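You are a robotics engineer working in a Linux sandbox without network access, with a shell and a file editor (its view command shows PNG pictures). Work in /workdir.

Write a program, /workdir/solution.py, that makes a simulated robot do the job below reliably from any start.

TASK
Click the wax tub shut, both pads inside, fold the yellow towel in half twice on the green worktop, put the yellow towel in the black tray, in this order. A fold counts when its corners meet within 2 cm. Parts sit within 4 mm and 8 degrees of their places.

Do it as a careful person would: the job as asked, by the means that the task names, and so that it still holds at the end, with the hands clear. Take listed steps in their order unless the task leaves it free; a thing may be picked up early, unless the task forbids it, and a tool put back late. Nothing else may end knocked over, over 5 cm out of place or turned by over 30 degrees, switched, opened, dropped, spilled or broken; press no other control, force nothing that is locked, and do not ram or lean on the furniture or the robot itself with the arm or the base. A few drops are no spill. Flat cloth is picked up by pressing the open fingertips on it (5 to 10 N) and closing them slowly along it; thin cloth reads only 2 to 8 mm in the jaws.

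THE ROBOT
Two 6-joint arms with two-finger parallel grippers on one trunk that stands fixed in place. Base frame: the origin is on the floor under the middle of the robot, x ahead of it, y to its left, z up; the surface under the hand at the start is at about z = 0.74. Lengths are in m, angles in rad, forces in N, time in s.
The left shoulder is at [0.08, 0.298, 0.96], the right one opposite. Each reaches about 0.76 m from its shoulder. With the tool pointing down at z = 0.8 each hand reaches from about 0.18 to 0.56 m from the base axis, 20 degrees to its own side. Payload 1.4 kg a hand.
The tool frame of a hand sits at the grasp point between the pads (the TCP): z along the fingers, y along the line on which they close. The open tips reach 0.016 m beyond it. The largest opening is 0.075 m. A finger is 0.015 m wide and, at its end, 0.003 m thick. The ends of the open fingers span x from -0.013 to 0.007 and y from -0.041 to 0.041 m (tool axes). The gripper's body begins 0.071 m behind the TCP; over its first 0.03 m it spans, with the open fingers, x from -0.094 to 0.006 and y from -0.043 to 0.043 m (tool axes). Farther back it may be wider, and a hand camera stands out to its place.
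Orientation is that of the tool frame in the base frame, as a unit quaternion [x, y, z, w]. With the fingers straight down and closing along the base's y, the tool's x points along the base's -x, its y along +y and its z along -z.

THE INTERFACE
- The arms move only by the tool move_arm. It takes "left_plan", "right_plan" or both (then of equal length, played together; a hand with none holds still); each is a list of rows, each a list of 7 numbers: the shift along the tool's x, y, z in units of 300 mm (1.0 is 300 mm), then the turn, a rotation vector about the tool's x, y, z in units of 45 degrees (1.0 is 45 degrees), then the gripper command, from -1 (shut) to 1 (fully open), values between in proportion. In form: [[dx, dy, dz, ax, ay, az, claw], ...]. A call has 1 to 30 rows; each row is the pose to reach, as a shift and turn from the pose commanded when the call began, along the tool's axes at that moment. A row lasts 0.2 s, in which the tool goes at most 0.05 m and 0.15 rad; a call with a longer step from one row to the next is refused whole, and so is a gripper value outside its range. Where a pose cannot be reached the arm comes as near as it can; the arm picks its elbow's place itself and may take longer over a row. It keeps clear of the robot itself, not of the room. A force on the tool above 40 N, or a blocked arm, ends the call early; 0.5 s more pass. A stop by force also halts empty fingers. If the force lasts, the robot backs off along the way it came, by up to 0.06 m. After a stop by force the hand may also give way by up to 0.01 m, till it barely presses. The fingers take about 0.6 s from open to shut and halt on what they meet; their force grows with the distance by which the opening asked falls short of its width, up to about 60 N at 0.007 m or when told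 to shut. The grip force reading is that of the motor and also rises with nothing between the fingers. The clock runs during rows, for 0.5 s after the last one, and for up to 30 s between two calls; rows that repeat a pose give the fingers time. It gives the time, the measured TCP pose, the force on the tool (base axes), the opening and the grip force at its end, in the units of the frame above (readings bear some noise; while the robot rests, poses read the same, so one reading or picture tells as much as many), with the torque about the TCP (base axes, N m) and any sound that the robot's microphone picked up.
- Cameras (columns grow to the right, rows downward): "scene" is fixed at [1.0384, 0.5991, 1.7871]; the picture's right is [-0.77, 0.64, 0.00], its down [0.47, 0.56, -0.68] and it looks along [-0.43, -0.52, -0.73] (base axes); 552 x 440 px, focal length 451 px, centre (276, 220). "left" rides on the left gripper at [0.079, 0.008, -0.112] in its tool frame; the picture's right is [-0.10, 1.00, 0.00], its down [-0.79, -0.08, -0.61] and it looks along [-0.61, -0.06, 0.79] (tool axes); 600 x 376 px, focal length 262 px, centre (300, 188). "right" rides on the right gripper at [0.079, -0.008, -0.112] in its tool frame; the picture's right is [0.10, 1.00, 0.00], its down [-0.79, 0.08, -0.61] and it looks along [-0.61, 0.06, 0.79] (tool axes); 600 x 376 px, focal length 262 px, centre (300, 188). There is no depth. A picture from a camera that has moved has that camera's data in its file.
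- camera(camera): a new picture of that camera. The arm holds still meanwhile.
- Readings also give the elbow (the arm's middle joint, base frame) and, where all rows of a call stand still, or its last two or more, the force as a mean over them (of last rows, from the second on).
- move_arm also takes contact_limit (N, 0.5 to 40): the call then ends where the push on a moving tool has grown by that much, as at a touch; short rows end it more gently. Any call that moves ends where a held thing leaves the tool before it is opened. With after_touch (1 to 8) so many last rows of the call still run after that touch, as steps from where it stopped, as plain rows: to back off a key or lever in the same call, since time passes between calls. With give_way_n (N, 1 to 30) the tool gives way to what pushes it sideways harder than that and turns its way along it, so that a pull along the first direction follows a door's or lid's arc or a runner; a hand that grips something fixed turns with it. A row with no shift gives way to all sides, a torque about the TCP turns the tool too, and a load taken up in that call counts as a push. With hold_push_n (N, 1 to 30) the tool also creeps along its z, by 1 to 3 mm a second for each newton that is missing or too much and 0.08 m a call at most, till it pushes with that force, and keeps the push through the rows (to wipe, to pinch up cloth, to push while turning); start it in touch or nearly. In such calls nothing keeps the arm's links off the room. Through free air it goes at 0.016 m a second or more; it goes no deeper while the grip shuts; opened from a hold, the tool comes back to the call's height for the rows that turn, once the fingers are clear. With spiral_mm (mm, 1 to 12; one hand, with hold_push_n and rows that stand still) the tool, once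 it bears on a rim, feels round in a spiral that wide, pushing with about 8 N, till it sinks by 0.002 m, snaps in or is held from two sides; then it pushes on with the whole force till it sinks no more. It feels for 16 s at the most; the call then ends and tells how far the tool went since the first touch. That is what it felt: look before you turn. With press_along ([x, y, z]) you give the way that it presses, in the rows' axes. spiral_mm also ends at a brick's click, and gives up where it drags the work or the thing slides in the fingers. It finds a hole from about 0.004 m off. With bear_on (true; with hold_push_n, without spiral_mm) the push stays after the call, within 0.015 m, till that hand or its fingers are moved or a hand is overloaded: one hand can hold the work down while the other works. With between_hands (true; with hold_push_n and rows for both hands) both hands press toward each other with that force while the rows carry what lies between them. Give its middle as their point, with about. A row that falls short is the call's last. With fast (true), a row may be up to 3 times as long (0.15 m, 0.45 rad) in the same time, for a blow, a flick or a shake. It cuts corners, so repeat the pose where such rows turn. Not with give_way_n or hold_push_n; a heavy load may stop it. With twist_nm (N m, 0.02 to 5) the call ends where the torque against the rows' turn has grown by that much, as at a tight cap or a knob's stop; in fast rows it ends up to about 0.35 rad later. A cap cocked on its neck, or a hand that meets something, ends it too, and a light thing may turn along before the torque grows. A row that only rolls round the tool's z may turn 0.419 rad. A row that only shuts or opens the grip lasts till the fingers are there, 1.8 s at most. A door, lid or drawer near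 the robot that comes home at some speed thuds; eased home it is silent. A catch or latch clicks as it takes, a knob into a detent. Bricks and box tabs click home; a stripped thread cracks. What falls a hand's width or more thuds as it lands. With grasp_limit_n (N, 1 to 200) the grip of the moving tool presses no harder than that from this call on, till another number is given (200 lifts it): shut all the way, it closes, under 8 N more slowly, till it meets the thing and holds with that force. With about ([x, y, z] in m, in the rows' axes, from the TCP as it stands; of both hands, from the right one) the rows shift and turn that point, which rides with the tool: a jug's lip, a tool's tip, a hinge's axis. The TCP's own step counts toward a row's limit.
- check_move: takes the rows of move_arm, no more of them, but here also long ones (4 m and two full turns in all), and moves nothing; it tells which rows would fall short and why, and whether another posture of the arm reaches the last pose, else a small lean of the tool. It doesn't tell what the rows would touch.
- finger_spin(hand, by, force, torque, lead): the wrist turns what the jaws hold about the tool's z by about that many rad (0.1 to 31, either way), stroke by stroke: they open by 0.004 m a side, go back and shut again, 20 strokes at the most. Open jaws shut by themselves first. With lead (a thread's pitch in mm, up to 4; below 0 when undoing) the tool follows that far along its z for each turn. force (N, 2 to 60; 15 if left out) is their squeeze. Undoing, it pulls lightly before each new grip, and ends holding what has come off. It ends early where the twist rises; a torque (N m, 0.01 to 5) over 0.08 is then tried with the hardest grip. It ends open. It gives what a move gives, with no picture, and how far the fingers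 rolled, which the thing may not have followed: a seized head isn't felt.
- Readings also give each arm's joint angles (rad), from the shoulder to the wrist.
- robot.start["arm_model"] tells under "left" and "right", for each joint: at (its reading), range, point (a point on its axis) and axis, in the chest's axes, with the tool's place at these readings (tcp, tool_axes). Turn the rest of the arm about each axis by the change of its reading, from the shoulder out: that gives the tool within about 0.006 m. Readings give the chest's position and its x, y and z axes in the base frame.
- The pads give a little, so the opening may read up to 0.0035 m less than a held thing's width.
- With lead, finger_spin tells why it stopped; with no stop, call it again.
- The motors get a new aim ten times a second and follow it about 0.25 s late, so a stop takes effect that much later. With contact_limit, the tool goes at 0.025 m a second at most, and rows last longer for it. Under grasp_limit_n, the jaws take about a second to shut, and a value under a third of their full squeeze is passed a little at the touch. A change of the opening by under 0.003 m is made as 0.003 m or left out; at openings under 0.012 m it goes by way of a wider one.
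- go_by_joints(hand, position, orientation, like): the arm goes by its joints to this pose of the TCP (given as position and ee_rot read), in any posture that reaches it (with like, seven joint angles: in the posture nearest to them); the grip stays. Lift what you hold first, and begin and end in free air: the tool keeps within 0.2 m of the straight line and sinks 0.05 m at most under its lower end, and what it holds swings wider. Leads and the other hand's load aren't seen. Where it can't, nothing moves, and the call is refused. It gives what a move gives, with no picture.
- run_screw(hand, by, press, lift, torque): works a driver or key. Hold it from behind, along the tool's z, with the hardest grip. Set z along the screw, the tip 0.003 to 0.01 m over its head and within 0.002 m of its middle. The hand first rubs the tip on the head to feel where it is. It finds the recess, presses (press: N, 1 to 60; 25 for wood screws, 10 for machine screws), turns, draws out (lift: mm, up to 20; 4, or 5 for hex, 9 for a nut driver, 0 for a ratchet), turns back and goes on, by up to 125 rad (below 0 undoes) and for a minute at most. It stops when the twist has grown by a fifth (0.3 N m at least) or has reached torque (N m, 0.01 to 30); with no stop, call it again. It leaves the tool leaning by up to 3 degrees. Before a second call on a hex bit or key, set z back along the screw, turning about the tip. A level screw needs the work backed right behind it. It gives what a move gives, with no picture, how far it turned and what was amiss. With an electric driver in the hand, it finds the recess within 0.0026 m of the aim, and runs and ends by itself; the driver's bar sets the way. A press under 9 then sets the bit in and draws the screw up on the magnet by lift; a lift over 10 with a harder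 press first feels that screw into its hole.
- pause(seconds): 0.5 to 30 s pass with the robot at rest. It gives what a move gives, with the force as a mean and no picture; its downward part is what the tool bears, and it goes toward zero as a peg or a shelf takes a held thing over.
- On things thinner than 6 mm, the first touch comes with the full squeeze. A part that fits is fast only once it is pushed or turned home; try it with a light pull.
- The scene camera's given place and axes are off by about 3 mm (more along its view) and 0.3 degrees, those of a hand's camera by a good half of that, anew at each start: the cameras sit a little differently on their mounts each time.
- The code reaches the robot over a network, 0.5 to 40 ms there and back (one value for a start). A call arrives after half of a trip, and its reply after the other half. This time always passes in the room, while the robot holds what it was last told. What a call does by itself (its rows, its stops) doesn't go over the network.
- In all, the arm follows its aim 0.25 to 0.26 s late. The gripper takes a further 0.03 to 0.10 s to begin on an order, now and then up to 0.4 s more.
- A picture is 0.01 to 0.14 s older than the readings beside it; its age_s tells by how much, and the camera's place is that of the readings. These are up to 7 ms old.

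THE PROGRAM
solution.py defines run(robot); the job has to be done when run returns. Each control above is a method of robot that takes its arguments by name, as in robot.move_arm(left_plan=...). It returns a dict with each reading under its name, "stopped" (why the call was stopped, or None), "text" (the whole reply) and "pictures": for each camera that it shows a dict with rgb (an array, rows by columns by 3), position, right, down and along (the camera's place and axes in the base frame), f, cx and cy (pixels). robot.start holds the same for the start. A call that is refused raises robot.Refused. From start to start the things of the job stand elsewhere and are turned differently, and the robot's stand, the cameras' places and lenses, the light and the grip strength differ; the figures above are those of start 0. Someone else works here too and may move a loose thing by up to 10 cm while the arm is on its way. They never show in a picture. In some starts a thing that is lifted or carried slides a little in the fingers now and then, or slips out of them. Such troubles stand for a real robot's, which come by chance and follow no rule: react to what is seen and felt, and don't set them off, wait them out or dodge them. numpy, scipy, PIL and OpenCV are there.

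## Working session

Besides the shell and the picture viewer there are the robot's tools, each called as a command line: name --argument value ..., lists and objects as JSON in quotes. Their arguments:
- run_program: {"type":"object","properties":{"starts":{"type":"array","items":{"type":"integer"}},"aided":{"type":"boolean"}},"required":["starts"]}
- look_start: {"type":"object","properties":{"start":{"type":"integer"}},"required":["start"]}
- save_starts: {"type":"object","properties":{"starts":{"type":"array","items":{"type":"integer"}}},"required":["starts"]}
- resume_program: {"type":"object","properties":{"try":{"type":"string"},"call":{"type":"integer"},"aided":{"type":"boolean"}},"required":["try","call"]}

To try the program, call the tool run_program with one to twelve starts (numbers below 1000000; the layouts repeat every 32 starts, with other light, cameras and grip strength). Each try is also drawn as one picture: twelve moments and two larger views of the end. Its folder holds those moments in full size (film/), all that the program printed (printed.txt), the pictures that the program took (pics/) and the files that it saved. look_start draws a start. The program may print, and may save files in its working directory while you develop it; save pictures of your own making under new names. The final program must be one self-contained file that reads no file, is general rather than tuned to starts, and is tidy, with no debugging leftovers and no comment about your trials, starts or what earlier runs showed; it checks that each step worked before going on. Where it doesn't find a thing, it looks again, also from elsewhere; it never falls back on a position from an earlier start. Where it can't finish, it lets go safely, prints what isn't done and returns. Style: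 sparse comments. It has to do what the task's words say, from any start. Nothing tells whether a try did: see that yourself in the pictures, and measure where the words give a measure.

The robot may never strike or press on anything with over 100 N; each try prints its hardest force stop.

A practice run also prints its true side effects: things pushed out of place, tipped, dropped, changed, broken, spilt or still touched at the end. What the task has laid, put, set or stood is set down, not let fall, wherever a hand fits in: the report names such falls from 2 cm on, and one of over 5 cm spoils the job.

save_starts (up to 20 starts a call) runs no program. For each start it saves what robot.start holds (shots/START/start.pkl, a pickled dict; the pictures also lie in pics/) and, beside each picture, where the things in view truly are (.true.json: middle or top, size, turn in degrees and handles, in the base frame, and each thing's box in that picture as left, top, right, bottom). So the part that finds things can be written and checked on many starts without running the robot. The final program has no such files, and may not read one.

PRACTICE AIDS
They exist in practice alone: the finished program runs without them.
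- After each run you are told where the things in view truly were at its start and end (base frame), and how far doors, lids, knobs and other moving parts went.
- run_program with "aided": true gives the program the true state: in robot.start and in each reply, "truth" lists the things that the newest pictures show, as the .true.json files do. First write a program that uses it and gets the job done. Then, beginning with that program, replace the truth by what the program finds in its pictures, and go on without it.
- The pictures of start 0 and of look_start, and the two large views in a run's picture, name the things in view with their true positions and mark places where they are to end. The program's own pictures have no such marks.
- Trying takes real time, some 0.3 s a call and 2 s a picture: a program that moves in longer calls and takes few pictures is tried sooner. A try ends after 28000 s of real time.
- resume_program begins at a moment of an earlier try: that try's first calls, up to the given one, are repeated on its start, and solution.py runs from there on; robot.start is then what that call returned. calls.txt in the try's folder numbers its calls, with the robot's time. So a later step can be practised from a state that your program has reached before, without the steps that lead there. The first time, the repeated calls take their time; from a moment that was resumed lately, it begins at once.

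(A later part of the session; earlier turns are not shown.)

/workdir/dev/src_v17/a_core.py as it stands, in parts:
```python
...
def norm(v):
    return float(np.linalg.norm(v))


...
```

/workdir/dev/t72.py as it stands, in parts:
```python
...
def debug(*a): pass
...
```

```bash
cd /workdir && cat > dev/t96.py <<'E'
import sys,glob,re,numpy as np, itertools
np.set_printoptions(precision=0,suppress=True,linewidth=250)
rows=[];names=[];info=[]
def vec(s): return np.array([float(x) for x in s.split()])
for d in sorted(sum([glob.glob('/workdir/runs/%s_*'%a) for a in sys.argv[1].split(',')],[])):
    try: T=open(d+'/debug.txt').read()
    except: continue
    G=lambda tag,T=T:[np.array(eval(x),float) for x in re.findall(r'TOWEL %s (\[\[.*\]\])'%tag,T)]
    if not (G('FOLD2') and G('STOWED')): continue
    F1,F2,S=G('FOLD1')[-1],G('FOLD2')[-1],G('STOWED')[-1]
    T3=T[T.rindex('TOWEL FOLD2'):T.rindex('TOWEL STOWED')]
    if len(re.findall('PROBE',T3))!=1: continue
    l=F1[3,:2]-F1[2,:2]; l/=np.linalg.norm(l); M=np.array([[l[1],-l[0],0],[*l,0],[0,0,1]])
    line=lambda tag:re.findall(r'%s \|.*?r tip \[(.*?)\] F \[.*?\] w ([\d.]+) g (\d+)'%tag,T3)[-1]
    edge=vec(re.findall(r'approach right \[.*?\] \[(.*?)\]',T3)[-1])
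    rel=lambda C,M=np.eye(3):(C[:3]-C[3])@M.T
    a,b,c,e,s=rel(F2,M),rel(G('lift',T3)[-1],M),rel(G('over',T3)[-1]),rel(G('mid',T3)[-1]),rel(S)
    r=dict(bite=M[1]@(vec(line('shut')[0])-edge),side=M[0]@(vec(line('shut')[0])-edge),pbite=M[1]@(vec(line('pressed')[0])-edge),pz=vec(line('pressed')[0])[2],sz=vec(line('shut')[0])[2],w=float(line('shut')[1]),wl=float(line('lift')[1]),wm=float(line('mid')[1]),g=float(line('shut')[2]),X=edge[0],Y=edge[1],turn=np.degrees(np.arctan2(-l[0],l[1])),
        oz=vec(line('over')[0])[2],stop=len(re.findall('STOP',T3)),gap=a[1,1]-a[2,1],y=a[1:,1].mean(),Cz=a[2,2])
    for i,k in enumerate('ABC'): r['d'+k]=(s-a)[i,1]; r['d'+k+'x']=(s-a)[i,0]
    r['dgap']=r['dB']-r['dC']; r['dgx']=r['dBx']-r['dCx']
    if abs(r['dC'])>40: continue
    rows.append(r); names.append(d[14:]); info.append((b-a,c-b,s-c))
V={k:np.array([r[k] for r in rows],float) for k in rows[0]}
def reg(y,xs,m=None):
    m=np.ones(len(rows),bool) if m is None else m
    X=np.c_[np.array([V[x] for x in xs]).T,np.ones(len(rows))][m]; c=np.linalg.lstsq(X,V[y][m],rcond=None)[0]
    return (V[y][m]-X@c).std(),' '.join('%+.2f %s'%(a,b) for a,b in zip(c,list(xs)+['']))
print(len(rows),' '.join('%s %.1f(%.1f)'%(k,v.mean(),v.std()) for k,v in V.items()))
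I=np.array(info); np.set_printoptions(precision=1)
for k,n in enumerate(('grip+lift','carry','down')): print(n,I[:,k,:,:2].mean(0).ravel(),I[:,k,:,:2].std(0).ravel())
obs=[k for k in V if k[0]!='d']
for y in ('dC','dgap','dCx','dgx'):
    print(y,'%.2f'%V[y].std())
    for n in (1,2):
        for r in sorted(reg(y,c) for c in itertools.combinations(obs,n))[:3]: print('    %.2f %s'%r)
for i in np.argsort(V['dC'])[:16]: print(names[i],' '.join('%s %.1f'%(k,V[k][i]) for k in ('dA','dB','dC','w','wl','wm','bite','pz','sz','stop')),I[i,:,:,1].round().ravel())
E
python3 dev/t96.py 154,155,156,157,158,159,161,177,178,184,186,188 2>&1 | tail -70
```

```text
114 bite 39.4(2.4) side -3.6(2.8) pbite 28.4(2.9) pz 746.7(1.7) sz 749.8(2.2) w 12.9(0.8) wl 12.6(0.7) wm 12.5(0.7) g 48.3(5.8) X 418.0(23.1) Y -174.9(60.9) turn 7.4(3.5) oz 808.2(1.0) stop 0.1(0.3) gap 8.2(3.2) y 0.4(4.6) Cz 18.6(2.1) dA -0.2(3.4) dAx 0.7(2.1) dB 2.7(4.2) dBx 1.0(2.9) dC -1.8(4.6) dCx 6.6(2.9) dgap 4.5(2.2) dgx -5.6(3.1)
grip+lift [0.  0.  0.1 0.2 0.1 0.2] [0.6 0.6 0.8 0.6 1.2 0.7]
carry [ 0.6 -0.2  1.4  2.6  6.9 -1. ] [2.1 3.5 2.8 4.2 2.6 4.3]
down [-0.   0.  -0.5 -0.1 -0.3 -1. ] [0.7 0.8 0.8 1.2 1.2 1.8]
dC 4.59
    4.20 +2.59 wm -34.20 
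    4.33 +2.20 wl -29.50 
    4.37 +1.89 w -26.15 
    3.98 +0.47 pbite +2.63 wm -47.94 
    4.04 +2.53 wm +0.36 gap -36.38 
    4.05 +2.64 wm +0.52 Cz -44.41 
dgap 2.22
    1.64 -0.47 gap +8.28 
    2.18 -0.57 wm +11.64 
    2.18 -1.13 stop +4.58 
    1.60 -0.51 wl -0.47 gap +14.71 
    1.60 -0.50 wm -0.46 gap +14.45 
    1.61 -0.40 w -0.46 gap +13.44 
dCx 2.87
    2.76 +0.01 Y +8.84 
    2.81 -0.16 turn +7.81 
    2.82 +0.75 wm -2.70 
    2.73 +0.57 w +0.01 Y +1.39 
    2.73 +0.60 wm +0.01 Y +1.11 
    2.73 -0.20 sz +0.01 Y +155.58 
dgx 3.12
    2.95 +0.04 X -23.96 
    3.04 +0.20 turn -7.16 
    3.04 -0.70 oz +556.79 
    2.90 -0.78 wm +0.04 X -14.24 
    2.91 +0.04 X +0.16 gap -25.03 
    2.91 +0.31 pz +0.04 X -252.01 
157_start571 dA -9.8 dB -10.2 dC -16.7 w 11.0 wl 11.0 wm 9.9 bite 37.3 pz 748.4 sz 751.3 stop 0.0 [  0.   0.  -1.  -9.  -8. -10.  -1.  -2.  -5.]
155_start553 dA -6.6 dB -8.3 dC -16.6 w 11.5 wl 11.2 wm 10.9 bite 38.8 pz 745.5 sz 749.3 stop 0.0 [ -1.  -1.   0.  -5.  -7. -16.  -1.   0.  -1.]
155_start566 dA -11.2 dB -7.1 dC -15.7 w 11.8 wl 11.8 wm 11.4 bite 38.8 pz 743.5 sz 749.8 stop 0.0 [  0.   0.   0. -11.  -8. -14.   0.   1.  -2.]
155_start412 dA -12.5 dB -11.0 dC -15.1 w 11.2 wl 10.9 wm 10.6 bite 39.2 pz 744.7 sz 749.8 stop 0.0 [ -1.  -1.  -1. -12. -10. -12.   0.   0.  -2.]
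177_start662 dA -1.6 dB -3.6 dC -12.7 w 12.9 wl 12.6 wm 12.6 bite 38.6 pz 747.4 sz 751.9 stop 0.0 [  0.  -1.  -1.  -2.  -2. -12.   0.  -1.   0.]
157_start429 dA -3.9 dB -4.8 dC -9.9 w 12.8 wl 11.2 wm 11.2 bite 34.7 pz 745.7 sz 749.6 stop 0.0 [ 1.  0.  0. -5. -6. -9.  0.  1. -1.]
156_start568 dA -5.1 dB -2.0 dC -8.9 w 12.9 wl 12.6 wm 12.6 bite 41.0 pz 746.7 sz 749.2 stop 0.0 [-1.  0.  0. -3. -1. -8. -1. -1. -1.]
178_start647 dA -11.9 dB -9.8 dC -8.9 w 12.6 wl 12.2 wm 12.2 bite 38.1 pz 745.4 sz 746.5 stop 0.0 [  0.   0.   0. -12. -11.  -9.   0.   1.   0.]
155_start413 dA -12.4 dB -6.7 dC -8.8 w 11.8 wl 11.6 wm 11.6 bite 36.4 pz 742.9 sz 746.7 stop 0.0 [  1.   1.   1. -14.  -8. -10.   1.   0.   0.]
161_start608 dA 3.3 dB 3.0 dC -7.9 w 12.0 wl 12.0 wm 11.8 bite 38.8 pz 747.6 sz 748.6 stop 0.0 [ 1.  1. -1.  2.  2. -7.  0.  0.  0.]
177_start647 dA -1.4 dB -2.7 dC -7.8 w 12.8 wl 12.6 wm 12.4 bite 38.7 pz 744.8 sz 744.7 stop 0.0 [ 1.  1.  1. -3. -5. -7.  1.  1. -2.]
178_start646 dA -4.2 dB -6.1 dC -7.7 w 13.0 wl 12.9 wm 12.8 bite 39.8 pz 747.0 sz 751.8 stop 0.0 [-1. -1.  0. -2. -5. -5. -1.  0. -3.]
155_start493 dA -7.0 dB -2.8 dC -6.9 w 11.4 wl 11.1 wm 11.1 bite 36.1 pz 743.7 sz 749.8 stop 0.0 [ 0.  0.  0. -8. -4. -6.  1.  1. -1.]
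156_start566 dA -1.9 dB -0.3 dC -6.9 w 13.3 wl 13.3 wm 13.3 bite 39.2 pz 746.4 sz 751.2 stop 0.0 [ 0. -1. -1. -1.  2. -4. -1. -1. -2.]
159_start593 dA 1.1 dB 1.6 dC -6.2 w 13.4 wl 12.9 wm 12.7 bite 39.9 pz 743.0 sz 744.2 stop 0.0 [ 0.  0. -0.  1.  2. -7.  0.  0.  1.]
158_start579 dA 1.3 dB -0.1 dC -6.0 w 12.5 wl 12.5 wm 12.1 bite 37.8 pz 745.0 sz 746.2 stop 0.0 [-1.  0. -1.  2. -0. -5.  0.  0.  0.]
```

```bash
cd /workdir && cat > dev/t97.py <<'E'
import sys,glob,re,numpy as np
for d in sorted(sum([glob.glob('/workdir/runs/%s_*'%a) for a in sys.argv[1].split(',')],[])):
    try: T=open(d+'/debug.txt').read()
    except: continue
    G=lambda tag,T=T:[np.array(eval(x),float) for x in re.findall(r'TOWEL %s (\[\[.*\]\])'%tag,T)]
    if not (G('FOLD1') and G('FOLD2')): continue
    F1,F2=G('FOLD1')[-1],G('FOLD2')[-1]
    T1=T[T.index('MARK first_fold'):T.rindex('TOWEL FOLD1')]; T2=T[T.rindex('TOWEL FOLD1'):T.rindex('TOWEL FOLD2')]
    l=F1[3,:2]-F1[2,:2]; l/=np.linalg.norm(l); M=np.array([[l[1],-l[0],0],[*l,0],[0,0,1]])
    o=lambda T,s:re.findall(r'overhang %s \[(-?\d+), \'(.)\'\] radius ([\d.]+)'%s,T)
    if len(G('laid',T1))>1: print(d[14:],'F1 L',o(T1,'left'),'R',o(T1,'right'),'Ax %.0f Bx %.0f'%(M[0]@(F1[0]-F1[3]),M[0]@(F1[1]-F1[2])))
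    if len(G('laid',T2))>1: print(d[14:],'   F2',o(T2,'right'),'y %.0f'%((F2[1:3]-F2[3])@M[1]).mean())
E
python3 dev/t97.py 139,145,148,154,155,156,157,158,159,161,177,178,184,186,188 | tr -d "'"
```

```text
139_start517 F1 L [(-41, h, 119.5), (-23, h, 133.5)] R [(-35, h, 119.5), (-25, h, 133.5)] Ax -16 Bx -17
161_start584    F2 [(28, h, 147.0), (14, h, 138.7)] y 3
177_start662 F1 L [(-4, h, 149.0), (-5, h, 149.0)] R [(-27, h, 149.0), (-5, h, 164.0)] Ax 1 Bx -4
178_start662 F1 L [(-4, h, 149.0), (-5, h, 149.0)] R [(-36, h, 149.0), (-9, h, 164.0)] Ax -4 Bx -6
184_start1201    F2 [(28, h, 148.5), (10, h, 139.8)] y -9
184_start721 F1 L [(12, h, 149.0), (9, h, 141.7)] R [(2, h, 149.0), (4, h, 149.0)] Ax -4 Bx -3
186_start695    F2 [(26, h, 148.5), (14, h, 141.3)] y -2
186_start696    F2 [(30, h, 148.5), (7, h, 138.9)] y -5
188_start708 F1 L [(0, h, 149.0), (0, h, 149.0)] R [(-12, h, 149.0), (0, h, 156.3)] Ax -5 Bx -1
```

```bash
cd /workdir && cat > dev/t98.py <<'E'
import sys,glob,re,numpy as np
np.set_printoptions(precision=0,suppress=True,linewidth=250)
for d in sorted(glob.glob('/workdir/runs/1[2-9]*_*')):
    try: T=open(d+'/debug.txt').read()
    except: continue
    G=lambda tag,T=T:[np.array(eval(x),float) for x in re.findall(r'TOWEL %s (\[\[.*\]\])'%tag,T)]
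    if not (G('FOLD2') and G('STOWED')): continue
    F2,S=G('FOLD2')[-1],G('STOWED')[-1]
    T3=T[T.rindex('TOWEL FOLD2'):T.rindex('TOWEL STOWED')]
    ws=[float(x) for x in re.findall(r'shut \|.*? w ([\d.]+)',T3)]
    if not ws or (ws[0]>=12 and len(ws)==1): continue
    rel=lambda C:(C[:3]-C[3])
    U=G('UNDONE',T3)
    print(d[14:],re.findall('PROBE (.*)',T3)[:1],ws,'F2',rel(F2)[:,1],'undone',[rel(u)[:,1]-rel(F2)[:,1] for u in U],'total',(rel(S)-rel(F2))[:,1],(rel(S)-rel(F2))[:,0])
E
python3 dev/t98.py | sed 's/array//g'
```

```text
120_start400 [] [9.0, 14.0] F2 [-3.  8. -4.] undone [] total [-1.  4.  1.] [6. 1. 5.]
120_start401 [] [8.1, 11.7] F2 [ 0.  6. -4.] undone [] total [ -3.  -7. -21.] [ 1.  2. 15.]
120_start403 [] [8.2, 12.1] F2 [-2.  3. -6.] undone [] total [4. 6. 1.] [-2.  1.  6.]
120_start404 [] [7.8, 13.7] F2 [ -1.   3. -10.] undone [] total [  3.  -1. -11.] [-1.  8. 12.]
120_start405 [] [9.4, 13.3] F2 [ 0. -4. -3.] undone [] total [-12. -17. -27.] [-2. -2.  1.]
120_start406 [] [8.6, 13.0] F2 [ 2.  4. -4.] undone [] total [ 2.  4. -2.] [-2.  2. 10.]
120_start407 [] [8.3, 12.5] F2 [ 0.  4. -6.] undone [] total [ 3.  2. -4.] [ 1.  7. 11.]
120_start408 [] [9.4, 12.4] F2 [-2. -3. -5.] undone [] total [ 1.  1. -8.] [-2. -3.  4.]
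120_start409 [] [7.9, 11.4] F2 [-1.  6. -5.] undone [] total [ 3.  3. -4.] [ 0. -3.  4.]
120_start410 [] [8.1, 12.2] F2 [5. 7. 1.] undone [] total [ -5.  -4. -17.] [ 5.  7. 18.]
125_start412 [] [11.9] F2 [ 2.  3. -3.] undone [] total [-12.  -7. -14.] [ 0.  4. 10.]
125_start413 [] [11.2] F2 [2. 4. 0.] undone [] total [ -6.  -3. -10.] [-2.  1.  9.]
125_start429 [] [11.2] F2 [ 0.  5. -5.] undone [] total [ -7.  -7. -10.] [-3.  1. 10.]
126_start448 [] [11.0] F2 [ 1.  8. -3.] undone [] total [ -8.  -8. -11.] [-4. -1.  4.]
126_start449 [] [10.0] F2 [ -2. -14. -17.] undone [] total [ 2.  5. -4.] [-2. -2.  8.]
126_start474 [] [11.6] F2 [ 4. 15.  7.] undone [] total [-5. -3. -8.] [ 0. -1.  6.]
129_start412 [] [12.2, 12.9] F2 [ 2.  3. -3.] undone [([-1.,  0.,  0.])] total [-4.  0. -7.] [0. 2. 8.]
130_start429 [] [11.2, 11.0, 11.4] F2 [ 0.  5. -5.] undone [([-1., -1., -1.]), ([ 0., -1., -1.])] total [-4. -4. -7.] [ 0.  1. 10.]
131_start412 ['0.028 0.058 0.26'] [11.9, 11.9, 12.5, 12.2, 12.9, 10.9, 12.5, 11.6] F2 [ 2.  3. -3.] undone [([0., 1., 1.]), ([ 0.,  1., -2.]), ([ 0.,  1., -2.]), ([-1.,  0., -5.]), ([ 0.,  1., -4.]), ([ 0.,  1., -4.]), ([-1.,  1., -4.])] total [-1. -1. -8.] [-1.  1.  8.]
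132_start429 ['0.028 0.058 0.26'] [12.1, 11.2, 11.2, 12.3, 12.8, 13.6, 13.9, 13.6] F2 [ 0.  5. -5.] undone [([-1., -1., -1.]), ([0., 0., 0.]), ([0., 0., 0.]), ([0., 0., 0.]), ([1., 1., 0.]), ([ 0.,  0., -1.]), ([ 0.,  0., -1.])] total [-1.  1. -4.] [ 2. -3.  2.]
133_start413 ['0.028 0.058 0.26'] [11.4, 13.4, 13.2, 12.8, 12.4, 12.4, 12.0, 13.2] F2 [2. 4. 0.] undone [([0., 0., 0.]), ([1., 1., 1.]), ([1., 1., 0.]), ([0., 1., 0.]), ([0., 1., 0.]), ([ 1.,  2., -1.]), ([ 2.,  2., -1.])] total [ -2.  -1. -10.] [2. 2. 9.]
134_start477 ['0.028 0.058 0.26'] [11.6, 12.9] F2 [1. 6. 0.] undone [([0., 0., 0.])] total [1. 6. 0.] [2. 0. 9.]
134_start493 ['0.028 0.058 0.26'] [11.2, 12.9] F2 [ 0.  7. -3.] undone [([-1.,  0.,  0.])] total [1. 5. 2.] [1. 0. 7.]
136_start1046 ['0.028 0.058 0.26'] [11.7, 12.5] F2 [ 6. 13.  5.] undone [([-1.,  0.,  0.])] total [-2.  2.  0.] [4. 4. 9.]
136_start1047 ['0.028 0.058 0.26'] [11.8, 14.1] F2 [ 0. 10.  1.] undone [([-1., -1.,  0.])] total [ 0.  0. -7.] [ 1.  7. 10.]
138_start507 ['0.028 0.058 0.26'] [10.8, 12.7] F2 [-2. -5. -6.] undone [([1., 1., 0.])] total [ 3. 10.  0.] [ 2. -1.  3.]
138_start508 ['0.028 0.058 0.26'] [12.6, 12.9] F2 [3. 9. 3.] undone [([0., 1., 1.])] total [-1. 10.  6.] [0. 0. 2.]
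138_start509 ['0.028 0.058 0.26'] [11.5, 12.9] F2 [ 3. 17.  7.] undone [([ 0.,  1., -1.])] total [ -2.  -4. -12.] [2. 3. 9.]
138_start511 ['0.028 0.058 0.26'] [9.9, 12.6] F2 [ 4. 22. 20.] undone [([ 0.,  0., -2.])] total [ -3.  -3. -11.] [ 1. -1.  5.]
139_start517 ['0.028 0.058 0.26'] [10.4, 11.5, 11.5, 10.7, 12.6] F2 [-3. -6. -6.] undone [([ 1.,  1., -1.]), ([ 2.,  2., -1.]), ([ 3.,  3., -2.]), ([ 4.,  3., -3.])] total [ -2.  -2. -14.] [ 2.  5. 10.]
145_start553 ['0.028 0.058 0.26'] [12.1, 13.0] F2 [ 3. 10.  2.] undone [([0., 1., 0.])] total [ 1.  2. -1.] [ 2. -1.  5.]
148_start1056 ['0.028 0.058 0.26'] [11.2, 12.1, 12.6] F2 [ 1.  5. -2.] undone [([0., 0., 0.]), ([1., 1., 0.])] total [ 1.  3. -3.] [2. 0. 3.]
148_start1095 ['0.028 0.058 0.26'] [11.6, 13.6] F2 [0. 3. 0.] undone [([0., 1., 1.])] total [ 4. 12.  7.] [0. 1. 2.]
154_start566 ['0.028 0.058 0.26'] [11.4, 12.2, 11.4, 11.4] F2 [5. 8. 3.] undone [([-1.,  0., -1.]), ([ 0.,  1., -1.]), ([ 0., -1., -5.])] total [-1.  0. -6.] [-2. -4.  5.]
154_start568 ['0.028 0.058 0.26'] [12.3, 12.3, 12.3] F2 [4. 6. 3.] undone [([0., 0., 0.]), ([1., 1., 0.])] total [ -4.  -4. -13.] [ 3.  4. 14.]
154_start571 ['0.028 0.058 0.26'] [9.9, 14.5] F2 [-4. -6. -8.] undone [([1., 1., 0.])] total [  2.  -2. -16.] [3. 3. 7.]
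154_start577 ['0.028 0.058 0.26'] [11.2, 11.5, 13.0] F2 [ -1.  -6. -15.] undone [([0., 1., 0.]), ([0., 1., 0.])] total [-2.  3.  0.] [2. 8. 6.]
155_start412 ['0.028 0.058 0.17'] [11.2] F2 [ 2.  9. -3.] undone [] total [-13. -11. -15.] [-3.  2.  4.]
155_start413 ['0.028 0.058 0.17'] [11.8] F2 [ 2.  8. -1.] undone [] total [-12.  -7.  -9.] [-3. -3.  0.]
155_start493 ['0.028 0.058 0.17'] [11.4] F2 [-2.  5. -5.] undone [] total [-7. -3. -7.] [-2.  8.  9.]
155_start553 ['0.028 0.058 0.17'] [11.5] F2 [2. 6. 0.] undone [] total [ -6.  -9. -16.] [ 0.  1. 10.]
155_start566 ['0.028 0.058 0.17'] [11.8] F2 [4. 6. 5.] undone [] total [-11.  -7. -15.] [-4.  0.  6.]
156_start571 ['0.028 0.068 0.22'] [11.6] F2 [-3. -2. -7.] undone [] total [ 2.  4. -3.] [0. 1. 4.]
157_start493 ['0.028 0.064 0.24'] [11.8] F2 [ 1.  8. -3.] undone [] total [ 1.  0. -2.] [ 0.  2. 12.]
157_start571 ['0.028 0.064 0.24'] [11.0] F2 [-2. -7. -7.] undone [] total [ -8.  -7. -15.] [ 1. -1. -3.]
158_start587 ['0.028 0.068 0.22'] [11.7] F2 [ 4. -2. -4.] undone [] total [ 0.  7. -3.] [ 3. -1.  3.]
159_start594 ['0.028 0.068 0.22'] [11.6] F2 [-1.  8.  2.] undone [] total [ 3.  3. -4.] [ 0. -3.  4.]
177_start646 ['0.028 0.068 0.22'] [11.8] F2 [-1.  1. -6.] undone [] total [ 1.  3. -3.] [-1.  0.  3.]
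184_start1196 ['0.028 0.068 0.22'] [11.6] F2 [ 2.  3. -6.] undone [] total [1. 4. 0.] [5. 5. 4.]
186_start697 ['0.028 0.068 0.22'] [11.9] F2 [-3.  8. -4.] undone [] total [ 2.  1. -1.] [0. 2. 5.]
186_start704 ['0.028 0.068 0.22'] [11.9] F2 [-1.  7. -4.] undone [] total [ 2.  1. -4.] [0. 4. 8.]
188_start706 ['0.028 0.068 0.22'] [11.7] F2 [1. 5. 0.] undone [] total [ 4.  6. -2.] [0. 0. 6.]
```

```bash
cd /workdir && for r in $(seq 40 188); do d=$(ls -d runs/$(printf %03d $r)_* 2>/dev/null | head -1); [ -n "$d" ] && n=$(ls -d runs/$(printf %03d $r)_* | wc -l) && echo "$r n=$n $(awk '/def stow/,/def (do|tuck_in)/' $d/solution.py | grep -E '\(\(0\.[0-9]+, 0\.|TABLE \+ 0\.(0[5-9]|1[0-9])' | tr -s ' ' | cut -c1-130 | tr '\n' '|')"; done | awk '{k=$0; sub(/^[0-9]+ n=[0-9]+ /,"",k); if(k!=p) print $0; p=k}' | cut -c1-420
```

```text
40 n=1  rig.move({arm: [hold.pose(at(arm.p, TABLE + 0.14))]}, step=0.015)|
59 n=12  ((0.125, 0.08), (0.05, 0.085), (-0.005, 0.085), (-0.028, 0.07), (-0.042, 0.035))]| self.carry({arm: [hold.pose(at(hold.edge + left * 0.02, TABLE + 0.08))]}, step=0.012)| rig.move({arm: [hold.pose(at(arm.p, TABLE + 0.14))]}, step=0.015)|
61 n=1  P.get('path', ((0.125, 0.08), (0.05, 0.085), (-0.005, 0.085), (-0.028, 0.07), (-0.042, 0.035)))]| rig.move({arm: [hold.pose(at(arm.p, TABLE + 0.14))]}, step=0.015)|
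71 n=12  ((0.125, 0.063), (0.05, 0.066), (-0.01, 0.066), (-0.033, 0.055), (-0.046, 0.035))]| self.carry({arm: [hold.pose(at(hold.edge + left * 0.01, TABLE + 0.062))]}, step=0.012)| rig.move({arm: [hold.pose(at(arm.p, TABLE + 0.14))]}, step=0.015)|
72 n=1  P.get('path', ((0.125, 0.074), (0.05, 0.074), (-0.01, 0.07), (-0.035, 0.058), (-0.05, 0.035)))]| self.carry({arm: [hold.pose(at(hold.edge + left * 0.01, TABLE + 0.062))]}, step=0.012)| rig.move({arm: [hold.pose(at(arm.p, TABLE + 0.14))]}, step=0.015)|
74 n=12  ((0.125, 0.074), (0.05, 0.074), (-0.01, 0.07), (-0.035, 0.058), (-0.05, 0.035))]| self.carry({arm: [hold.pose(at(hold.edge + left * 0.01, TABLE + 0.062))]}, step=0.012)| rig.move({arm: [hold.pose(at(arm.p, TABLE + 0.14))]}, step=0.015)|
95 n=12  ((0.125, 0.074), (0.05, 0.074), (-0.005, 0.07), (-0.028, 0.058), (-0.042, 0.035))]| self.carry({arm: [hold.pose(at(hold.edge + left * 0.01, TABLE + 0.062))]}, step=0.012)| rig.move({arm: [hold.pose(at(arm.p, TABLE + 0.14))]}, step=0.015)|
104 n=8  hold = Hold(arm, (corners[1] + corners[2]) / 2 - ahead * nearer, left, heading(ahead), *((0.058, 0.26) if self.tries == 1 else (0| ((0.125, 0.074), (0.05, 0.074), (-0.005, 0.07), (-0.028, 0.058), (-0.042, 0.035))]| self.carry({arm: [hold.pose(at(hold.edge + left * 0.01, TABLE + 0.062))]}, step=0.012)| rig.move({arm: [hold.pose(at(arm.p, TABLE + 0.14))]}, step=0.015)|
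107 n=12  ((0.125, 0.074), (0.05, 0.074), (-0.005, 0.07), (-0.028, 0.058), (-0.042, 0.035))]| self.carry({arm: [hold.pose(at(hold.edge + left * 0.01, TABLE + 0.062))]}, step=0.012)| rig.move({arm: [hold.pose(at(arm.p, TABLE + 0.14))]}, step=0.015)|
112 n=1 
113 n=12  ((0.125, 0.074), (0.05, 0.074), (-0.005, 0.07), (-0.028, 0.058), (-0.042, 0.035))]| self.carry({arm: [hold.pose(at(hold.edge + left * 0.01, TABLE + 0.062))]}, step=0.012)| rig.move({arm: [hold.pose(at(arm.p, TABLE + 0.14))]}, step=0.015)|
121 n=1 
122 n=1  ((0.125, 0.074), (0.05, 0.074), (-0.005, 0.07), (-0.028, 0.058), (-0.042, 0.035))]| self.carry({arm: [hold.pose(at(hold.edge + left * 0.01, TABLE + 0.062))]}, step=0.012)| rig.move({arm: [hold.pose(at(arm.p, TABLE + 0.14))]}, step=0.015)|
150 n=1 
154 n=12  ((0.125, 0.074), (0.05, 0.074), (-0.005, 0.07), (-0.028, 0.058), (-0.042, 0.035))]| self.carry({arm: [hold.pose(at(hold.edge + left * 0.01, TABLE + 0.062))]}, step=0.012)| rig.move({arm: [hold.pose(at(arm.p, TABLE + 0.14))]}, step=0.015)|
163 n=1 
165 n=8  ((0.125, 0.074), (0.05, 0.074), (-0.005, 0.07), (-0.028, 0.058), (-0.042, 0.035))]| self.carry({arm: [hold.pose(at(hold.edge + left * 0.01, TABLE + 0.062))]}, step=0.012)| rig.move({arm: [hold.pose(at(arm.p, TABLE + 0.14))]}, step=0.015)|
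172 n=1 
174 n=7  ((0.125, 0.074), (0.05, 0.074), (-0.005, 0.07), (-0.028, 0.058), (-0.042, 0.035))]| self.carry({arm: [hold.pose(at(hold.edge + left * 0.01, TABLE + 0.062))]}, step=0.012)| rig.move({arm: [hold.pose(at(arm.p, TABLE + 0.14))]}, step=0.015)|
```

```bash
cd /workdir && python3 - <<'E'
import glob,re,numpy as np
np.set_printoptions(precision=0,suppress=True,linewidth=250)
for d in sorted(glob.glob('/workdir/runs/0[3-7]*_*')):
    try: T=open(d+'/debug.txt').read()
    except: continue
    G=lambda tag,T=T:[np.array(eval(x),float) for x in re.findall(r'TOWEL %s (\[\[.*\]\])'%tag,T)]
    if not (G('FOLD2') and G('STOWED')): continue
    F2,S=G('FOLD2')[-1],G('STOWED')[-1]
    rel=lambda C:(C[:3]-C[3])
    v=re.findall('VARIANT (.*)',T)
    print(d[14:],v[:1],re.findall(r'shut \|.*? w ([\d.]+)',T)[-1:],'dy',(rel(S)-rel(F2))[:,1],'dx',(rel(S)-rel(F2))[:,0])
E
```

```text
034_start0 [''] ['12.2'] dy [ -6.  -6. -11.] dx [ 5.  6. 12.]
034_start10 [''] ['13.0'] dy [-1.  1. -2.] dx [1. 0. 8.]
034_start13 [''] ['12.1'] dy [ 3. 10.  3.] dx [ 4.  6. 10.]
034_start15 ['radius=.128,high=.09,tilt4=.2'] ['13.7'] dy [-3. -3. -7.] dx [ 3.  5. 10.]
034_start17 [''] ['13.9'] dy [ 1. -5. -5.] dx [3. 7. 6.]
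034_start2 [''] ['13.4'] dy [3. 3. 1.] dx [ 2.  6. 12.]
034_start23 [''] ['13.3'] dy [  0.  -8. -13.] dx [2. 6. 4.]
034_start27 [''] ['14.1'] dy [-9. -6. -8.] dx [ 4. 13. 11.]
034_start28 [''] ['11.5'] dy [ 5.  4. -2.] dx [1. 7. 7.]
034_start6 ['radius=.128,high=.09,tilt4=.2'] ['13.4'] dy [1. 3. 0.] dx [ 2.  7. 10.]
034_start7 [''] ['13.0'] dy [ 6. 14. 92.] dx [1. 9. 7.]
035_start11 ["{'notub': 1, 'once': 1}"] ['13.5'] dy [-1.  2.  2.] dx [3. 5. 5.]
035_start13 ["{'notub': 1, 'once': 1, 'radius': 0.122, 'high': 0.07}"] ['12.3'] dy [ 3.  0. -4.] dx [ 1.  3. 10.]
035_start26 ["{'notub': 1, 'once': 1, 'radius': 0.129, 'tilt4': 0.3}"] ['9.9'] dy [ -2.  -9. -11.] dx [4. 4. 9.]
035_start27 ["{'notub': 1, 'once': 1, 'radius': 0.122, 'tilt4': 0.3}"] ['12.3'] dy [-1. -2. -6.] dx [3. 7. 5.]
035_start3 ["{'notub': 1, 'once': 1, 'radius': 0.122, 'tilt4': 0.1}"] ['13.9'] dy [-2. -1.  0.] dx [3. 5. 1.]
035_start5 ["{'notub': 1, 'once': 1, 'radius': 0.118, 'tilt4': 0.1}"] ['11.2'] dy [ 1. -3. -6.] dx [ 8. -3. -3.]
035_start7 ["{'notub': 1, 'once': 1, 'radius': 0.118, 'high': 0.07, 'slide2': 1}"] ['11.4'] dy [ 3.  3. -2.] dx [0. 3. 5.]
035_start8 ["{'notub': 1, 'once': 1, 'radius': 0.129, 'slide4': 1}"] ['13.2'] dy [ 2.  0. -6.] dx [3. 5. 4.]
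036_start129 ['{}'] ['13.3'] dy [3. 2. 1.] dx [ 4. 14. 14.]
036_start130 ['{}'] ['13.3'] dy [ 2.  2. -2.] dx [2. 8. 9.]
036_start131 ['{}'] ['11.0'] dy [0. 5. 2.] dx [2. 4. 6.]
036_start132 ['{}'] ['13.3'] dy [-11.  -5.  -5.] dx [11. 13. 15.]
036_start133 ['{}'] ['14.2'] dy [-6. -6. -7.] dx [ 7. 11.  7.]
036_start134 ["{'draw': 1}"] ['12.5'] dy [1. 3. 0.] dx [1. 3. 8.]
036_start135 ['{}'] ['11.4'] dy [3. 7. 2.] dx [2. 5. 8.]
036_start136 ['{}'] ['12.3'] dy [4. 7. 0.] dx [2. 3. 7.]
036_start137 ['{}'] ['14.0'] dy [1. 3. 0.] dx [3. 6. 3.]
036_start138 ['{}'] ['11.9'] dy [3. 7. 1.] dx [0. 1. 9.]
036_start139 ['{}'] ['11.3'] dy [0. 5. 1.] dx [ 1.  6. 11.]
038_start128 ['{}'] ['11.5'] dy [ 0.  3. -1.] dx [1. 4. 5.]
038_start140 ['{}'] ['12.2'] dy [ 3.  7. -1.] dx [-2. -1.  5.]
038_start141 ['{}'] ['12.2'] dy [-3. -4. -6.] dx [ 4.  9. 14.]
038_start142 ['{}'] ['12.0'] dy [1. 7. 1.] dx [0. 2. 5.]
038_start143 ['{}'] ['12.6'] dy [1. 4. 0.] dx [0. 2. 6.]
038_start144 ['{}'] ['13.8'] dy [ -6. -11. -11.] dx [ 7. 14. 14.]
038_start145 ['{}'] ['13.0'] dy [ -4.  -7. -10.] dx [ 1. 11. 17.]
038_start146 ['{}'] ['12.5'] dy [-2.  3. -3.] dx [2. 7. 8.]
038_start147 ['{}'] ['11.2'] dy [ 1. -1. -4.] dx [1. 4. 8.]
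038_start148 ['{}'] ['14.3'] dy [ -4. -15. -17.] dx [ 5. 12. 14.]
038_start149 ['{}'] ['11.4'] dy [1. 5. 0.] dx [1. 5. 6.]
038_start150 ['{}'] ['12.8'] dy [-4. -3. -7.] dx [ 7. 10. 14.]
039_start132 ["{'notub': 1, 'radius': 0.142, 'low': 0.022}"] ['12.4'] dy [ -3.  -8. -11.] dx [ 5.  9. 15.]
039_start133 ["{'notub': 1, 'radius': 0.142, 'low': 0.022}"] ['12.1'] dy [-2. -2. -5.] dx [ 2. 10. 15.]
039_start137 ["{'notub': 1, 'radius': 0.142, 'low': 0.022}"] ['12.8'] dy [-3. -2. -4.] dx [ 5. 12. 20.]
039_start144 ["{'notub': 1, 'radius': 0.142, 'low': 0.022}"] ['12.9'] dy [-5. -4. -8.] dx [4. 7. 9.]
039_start145 ["{'notub': 1, 'radius': 0.142, 'low': 0.022}"] ['13.0'] dy [ -5.  -8. -13.] dx [ 2. 15. 22.]
039_start148 ["{'notub': 1, 'radius': 0.142, 'low': 0.022}"] ['12.2'] dy [2. 4. 1.] dx [ 1. 10. 14.]
039_start150 ["{'notub': 1}"] ['12.2'] dy [-6. -3. -8.] dx [ 5.  7. 12.]
039_start154 ["{'notub': 1}"] ['12.2'] dy [ -8.  -9. -14.] dx [ 4.  9. 19.]
039_start156 ["{'notub': 1}"] ['11.6'] dy [ 0.  2. -1.] dx [ 3.  3. 10.]
039_start157 ["{'notub': 1}"] ['11.4'] dy [-11. -19. -23.] dx [ 5.  4. 15.]
039_start158 ["{'notub': 1}"] ['12.6'] dy [-2.  3. -2.] dx [ 1.  5. 10.]
046_start132 ["{'notub': 1}"] ['13.1'] dy [1. 8. 1.] dx [2. 5. 5.]
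046_start137 ["{'notub': 1}"] ['15.0'] dy [-6. -1. -1.] dx [ 5. 10. 10.]
046_start141 ["{'notub': 1}"] ['13.2'] dy [-1. -1. -3.] dx [2. 4. 7.]
046_start144 ["{'notub': 1}"] ['13.4'] dy [-3. -1.  0.] dx [ 4. 10. 10.]
046_start148 ["{'notub': 1}"] ['14.3'] dy [-4. -1. -2.] dx [ 5. 10.  9.]
046_start151 ["{'notub': 1}"] ['12.2'] dy [-4. -3. -5.] dx [ 3. 11. 18.]
046_start152 ["{'notub': 1}"] ['13.6'] dy [-5. -4. -3.] dx [ 5. 12. 10.]
046_start153 ["{'notub': 1}"] ['11.2'] dy [-14. -13. -14.] dx [2. 7. 8.]
046_start154 ["{'notub': 1}"] ['14.4'] dy [0. 0. 0.] dx [ 3. 10.  9.]
046_start155 ["{'notub': 1}"] ['13.3'] dy [1. 3. 0.] dx [ 3. 10.  9.]
046_start157 ["{'notub': 1}"] ['10.6'] dy [-11.  -7. -11.] dx [2. 6. 7.]
046_start159 ["{'notub': 1}"] ['12.7'] dy [ -6.  -5. -10.] dx [ 6. 12. 17.]
058_start160 ['{}'] ['12.8'] dy [-3. -1. -1.] dx [1. 4. 7.]
058_start161 ['{}'] ['11.8'] dy [-5. -3. -6.] dx [2. 7. 9.]
058_start162 ['{}'] ['15.9'] dy [-3. -2. -5.] dx [ 4. 10. 11.]
058_start163 ['{}'] ['13.4'] dy [0. 1. 0.] dx [ 1. 10.  8.]
058_start164 ['{}'] ['12.4'] dy [ 1.  3. -3.] dx [-1.  5. 12.]
058_start166 ['{}'] ['13.3'] dy [ 0.  1. -8.] dx [ 1. 15. 18.]
058_start167 ['{}'] ['13.8'] dy [-1.  0. -3.] dx [3. 4. 9.]
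058_start168 ['{}'] ['13.5'] dy [3. 6. 3.] dx [1. 4. 6.]
058_start169 ['{}'] ['11.0'] dy [-2. -2. -2.] dx [3. 5. 8.]
058_start170 ['{}'] ['13.8'] dy [-5. -3. -4.] dx [ 4.  7. 10.]
058_start171 ['{}'] ['14.2'] dy [-5. -3. -4.] dx [ 6.  9. 10.]
059_start165 ['{}'] ['12.2'] dy [-4. -7. -6.] dx [ 4.  8. 12.]
059_start166 ['{}'] ['13.3'] dy [ 0.  0. -2.] dx [ 3. 14. 13.]
059_start172 ['{}'] ['12.2'] dy [ -1. -11. -13.] dx [ 0. 16. 15.]
059_start173 ['{}'] ['13.7'] dy [ 2. -2. -4.] dx [ 0.  6. 13.]
059_start174 ['{}'] ['11.6'] dy [ 0. -1. -7.] dx [0. 1. 4.]
059_start175 ['{}'] ['14.0'] dy [0. 1. 2.] dx [ 2.  7. 13.]
059_start176 ['{}'] ['13.3'] dy [-2. -2. -3.] dx [2. 7. 9.]
059_start177 ['{}'] ['11.5'] dy [ 0. -1.  0.] dx [1. 3. 3.]
059_start178 ['{}'] ['14.0'] dy [ 0.  0. -1.] dx [2. 4. 7.]
059_start179 ['{}'] ['13.7'] dy [-3.  0.  2.] dx [1. 6. 5.]
059_start180 ['{}'] ['13.4'] dy [-1.  0. -1.] dx [2. 7. 8.]
059_start181 ['{}'] ['12.7'] dy [-12. -14. -19.] dx [2. 5. 9.]
060_start166 ["{'notub': 1}"] ['13.9'] dy [-2. -3. -4.] dx [ 3. 14. 13.]
060_start172 ["{'notub': 1}"] ['12.3'] dy [ -9. -11. -12.] dx [ 3.  6. 12.]
060_start173 ["{'notub': 1}"] ['14.1'] dy [2. 2. 0.] dx [0. 2. 9.]
060_start175 ["{'notub': 1}"] ['13.7'] dy [ 1. -2. -3.] dx [2. 4. 4.]
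060_start179 ["{'notub': 1}"] ['12.9'] dy [-2. -7. -8.] dx [ 0.  7. 10.]
060_start182 ["{'notub': 1}"] ['12.2'] dy [-7. -9. -6.] dx [ 5. 12.  8.]
060_start183 ["{'notub': 1}"] ['12.4'] dy [-6. -9. -9.] dx [ 7. 10.  8.]
060_start184 ["{'notub': 1}"] ['13.0'] dy [-3. -1. -2.] dx [2. 6. 5.]
060_start185 ["{'notub': 1}"] ['13.3'] dy [-3. -5. -3.] dx [4. 8. 7.]
060_start186 ["{'notub': 1}"] ['13.7'] dy [-6. -9. -9.] dx [ 4.  8. 12.]
060_start187 ["{'notub': 1}"] ['14.0'] dy [-1. -1. -2.] dx [2. 6. 5.]
060_start188 ["{'notub': 1}"] ['12.9'] dy [ -7. -11. -12.] dx [ 3.  7. 12.]
071_start166 ["{'notub': 1}"] ['9.9'] dy [  1. -10. -13.] dx [-2.  1.  0.]
071_start172 ["{'notub': 1}"] ['9.9'] dy [ 0.  0. -7.] dx [ 2.  4. 11.]
071_start175 ["{'notub': 1}"] ['14.0'] dy [2. 2. 0.] dx [-1.  3. 10.]
071_start179 ["{'notub': 1}"] ['13.3'] dy [2. 3. 1.] dx [ 0. -1.  0.]
071_start183 ["{'notub': 1}"] ['11.8'] dy [2. 2. 3.] dx [1. 6. 3.]
071_start186 ["{'notub': 1}"] ['13.7'] dy [-2.  2.  0.] dx [-1.  2.  8.]
071_start189 ["{'notub': 1}"] ['13.2'] dy [ 0. -2. -5.] dx [ 0. -1. 10.]
071_start190 ["{'notub': 1}"] ['13.7'] dy [1. 4. 3.] dx [0. 2. 6.]
071_start191 ["{'notub': 1}"] ['13.7'] dy [0. 1. 0.] dx [0. 3. 8.]
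071_start192 ["{'notub': 1}"] ['14.7'] dy [ 2.  2. -3.] dx [ 0.  3. 11.]
071_start193 ["{'notub': 1}"] ['12.9'] dy [ 0. -1. -4.] dx [ 0.  7. 15.]
071_start194 ["{'notub': 1}"] ['13.9'] dy [-1.  2. -1.] dx [0. 2. 4.]
074_start195 ["{'notub': 1}"] ['11.2'] dy [ -5.  -7. -12.] dx [ 0.  3. 11.]
074_start196 ["{'notub': 1}"] ['14.0'] dy [-1.  0. -2.] dx [-1.  1.  4.]
074_start197 ["{'notub': 1}"] ['13.1'] dy [-1.  2. -1.] dx [-2. -2.  4.]
074_start198 ["{'notub': 1}"] ['13.5'] dy [0. 4. 1.] dx [-1.  0.  8.]
074_start199 ["{'notub': 1}"] ['10.4'] dy [-4. -1. -3.] dx [-2.  0.  6.]
074_start200 ["{'notub': 1}"] ['13.8'] dy [2. 5. 3.] dx [-2.  0.  4.]
074_start201 ["{'notub': 1}"] ['14.3'] dy [ 2.  2. -2.] dx [3. 6. 8.]
074_start202 ["{'notub': 1}"] ['14.2'] dy [-1.  2. -3.] dx [-1. -3.  8.]
074_start203 ["{'notub': 1}"] ['14.2'] dy [0. 4. 1.] dx [3. 0. 8.]
074_start204 ["{'notub': 1}"] ['10.3'] dy [-7. -4. -3.] dx [1. 4. 7.]
074_start224 ["{'notub': 1}"] ['11.2'] dy [ 1.  2. -1.] dx [0. 0. 5.]
074_start225 ["{'notub': 1}"] ['13.7'] dy [3. 5. 4.] dx [-1. -3. -2.]
075_start205 ['{}'] ['14.1'] dy [1. 3. 5.] dx [0. 0. 8.]
075_start206 ['{}'] ['11.9'] dy [-10.  -7. -13.] dx [-3. -1.  0.]
075_start207 ['{}'] ['14.0'] dy [3. 7. 0.] dx [-2.  1.  0.]
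075_start208 ['{}'] ['13.8'] dy [2. 3. 0.] dx [0. 0. 4.]
075_start209 ['{}'] ['13.8'] dy [ 1.  1. -1.] dx [1. 2. 5.]
075_start210 ['{}'] ['14.0'] dy [3. 3. 1.] dx [ 0.  2. 10.]
075_start211 ['{}'] ['13.5'] dy [1. 3. 4.] dx [ 0. -2.  2.]
075_start212 ['{}'] ['13.7'] dy [2. 3. 0.] dx [ 0.  4. 13.]
075_start213 ['{}'] ['14.4'] dy [-2.  2. -1.] dx [1. 2. 5.]
075_start214 ['{}'] ['14.0'] dy [0. 1. 0.] dx [-1.  0.  3.]
075_start216 ['{}'] ['12.8'] dy [-1.  1.  5.] dx [5. 6. 9.]
075_start231 ['{}'] ['10.1'] dy [ 1.  1. -1.] dx [-1. -2.  2.]
```

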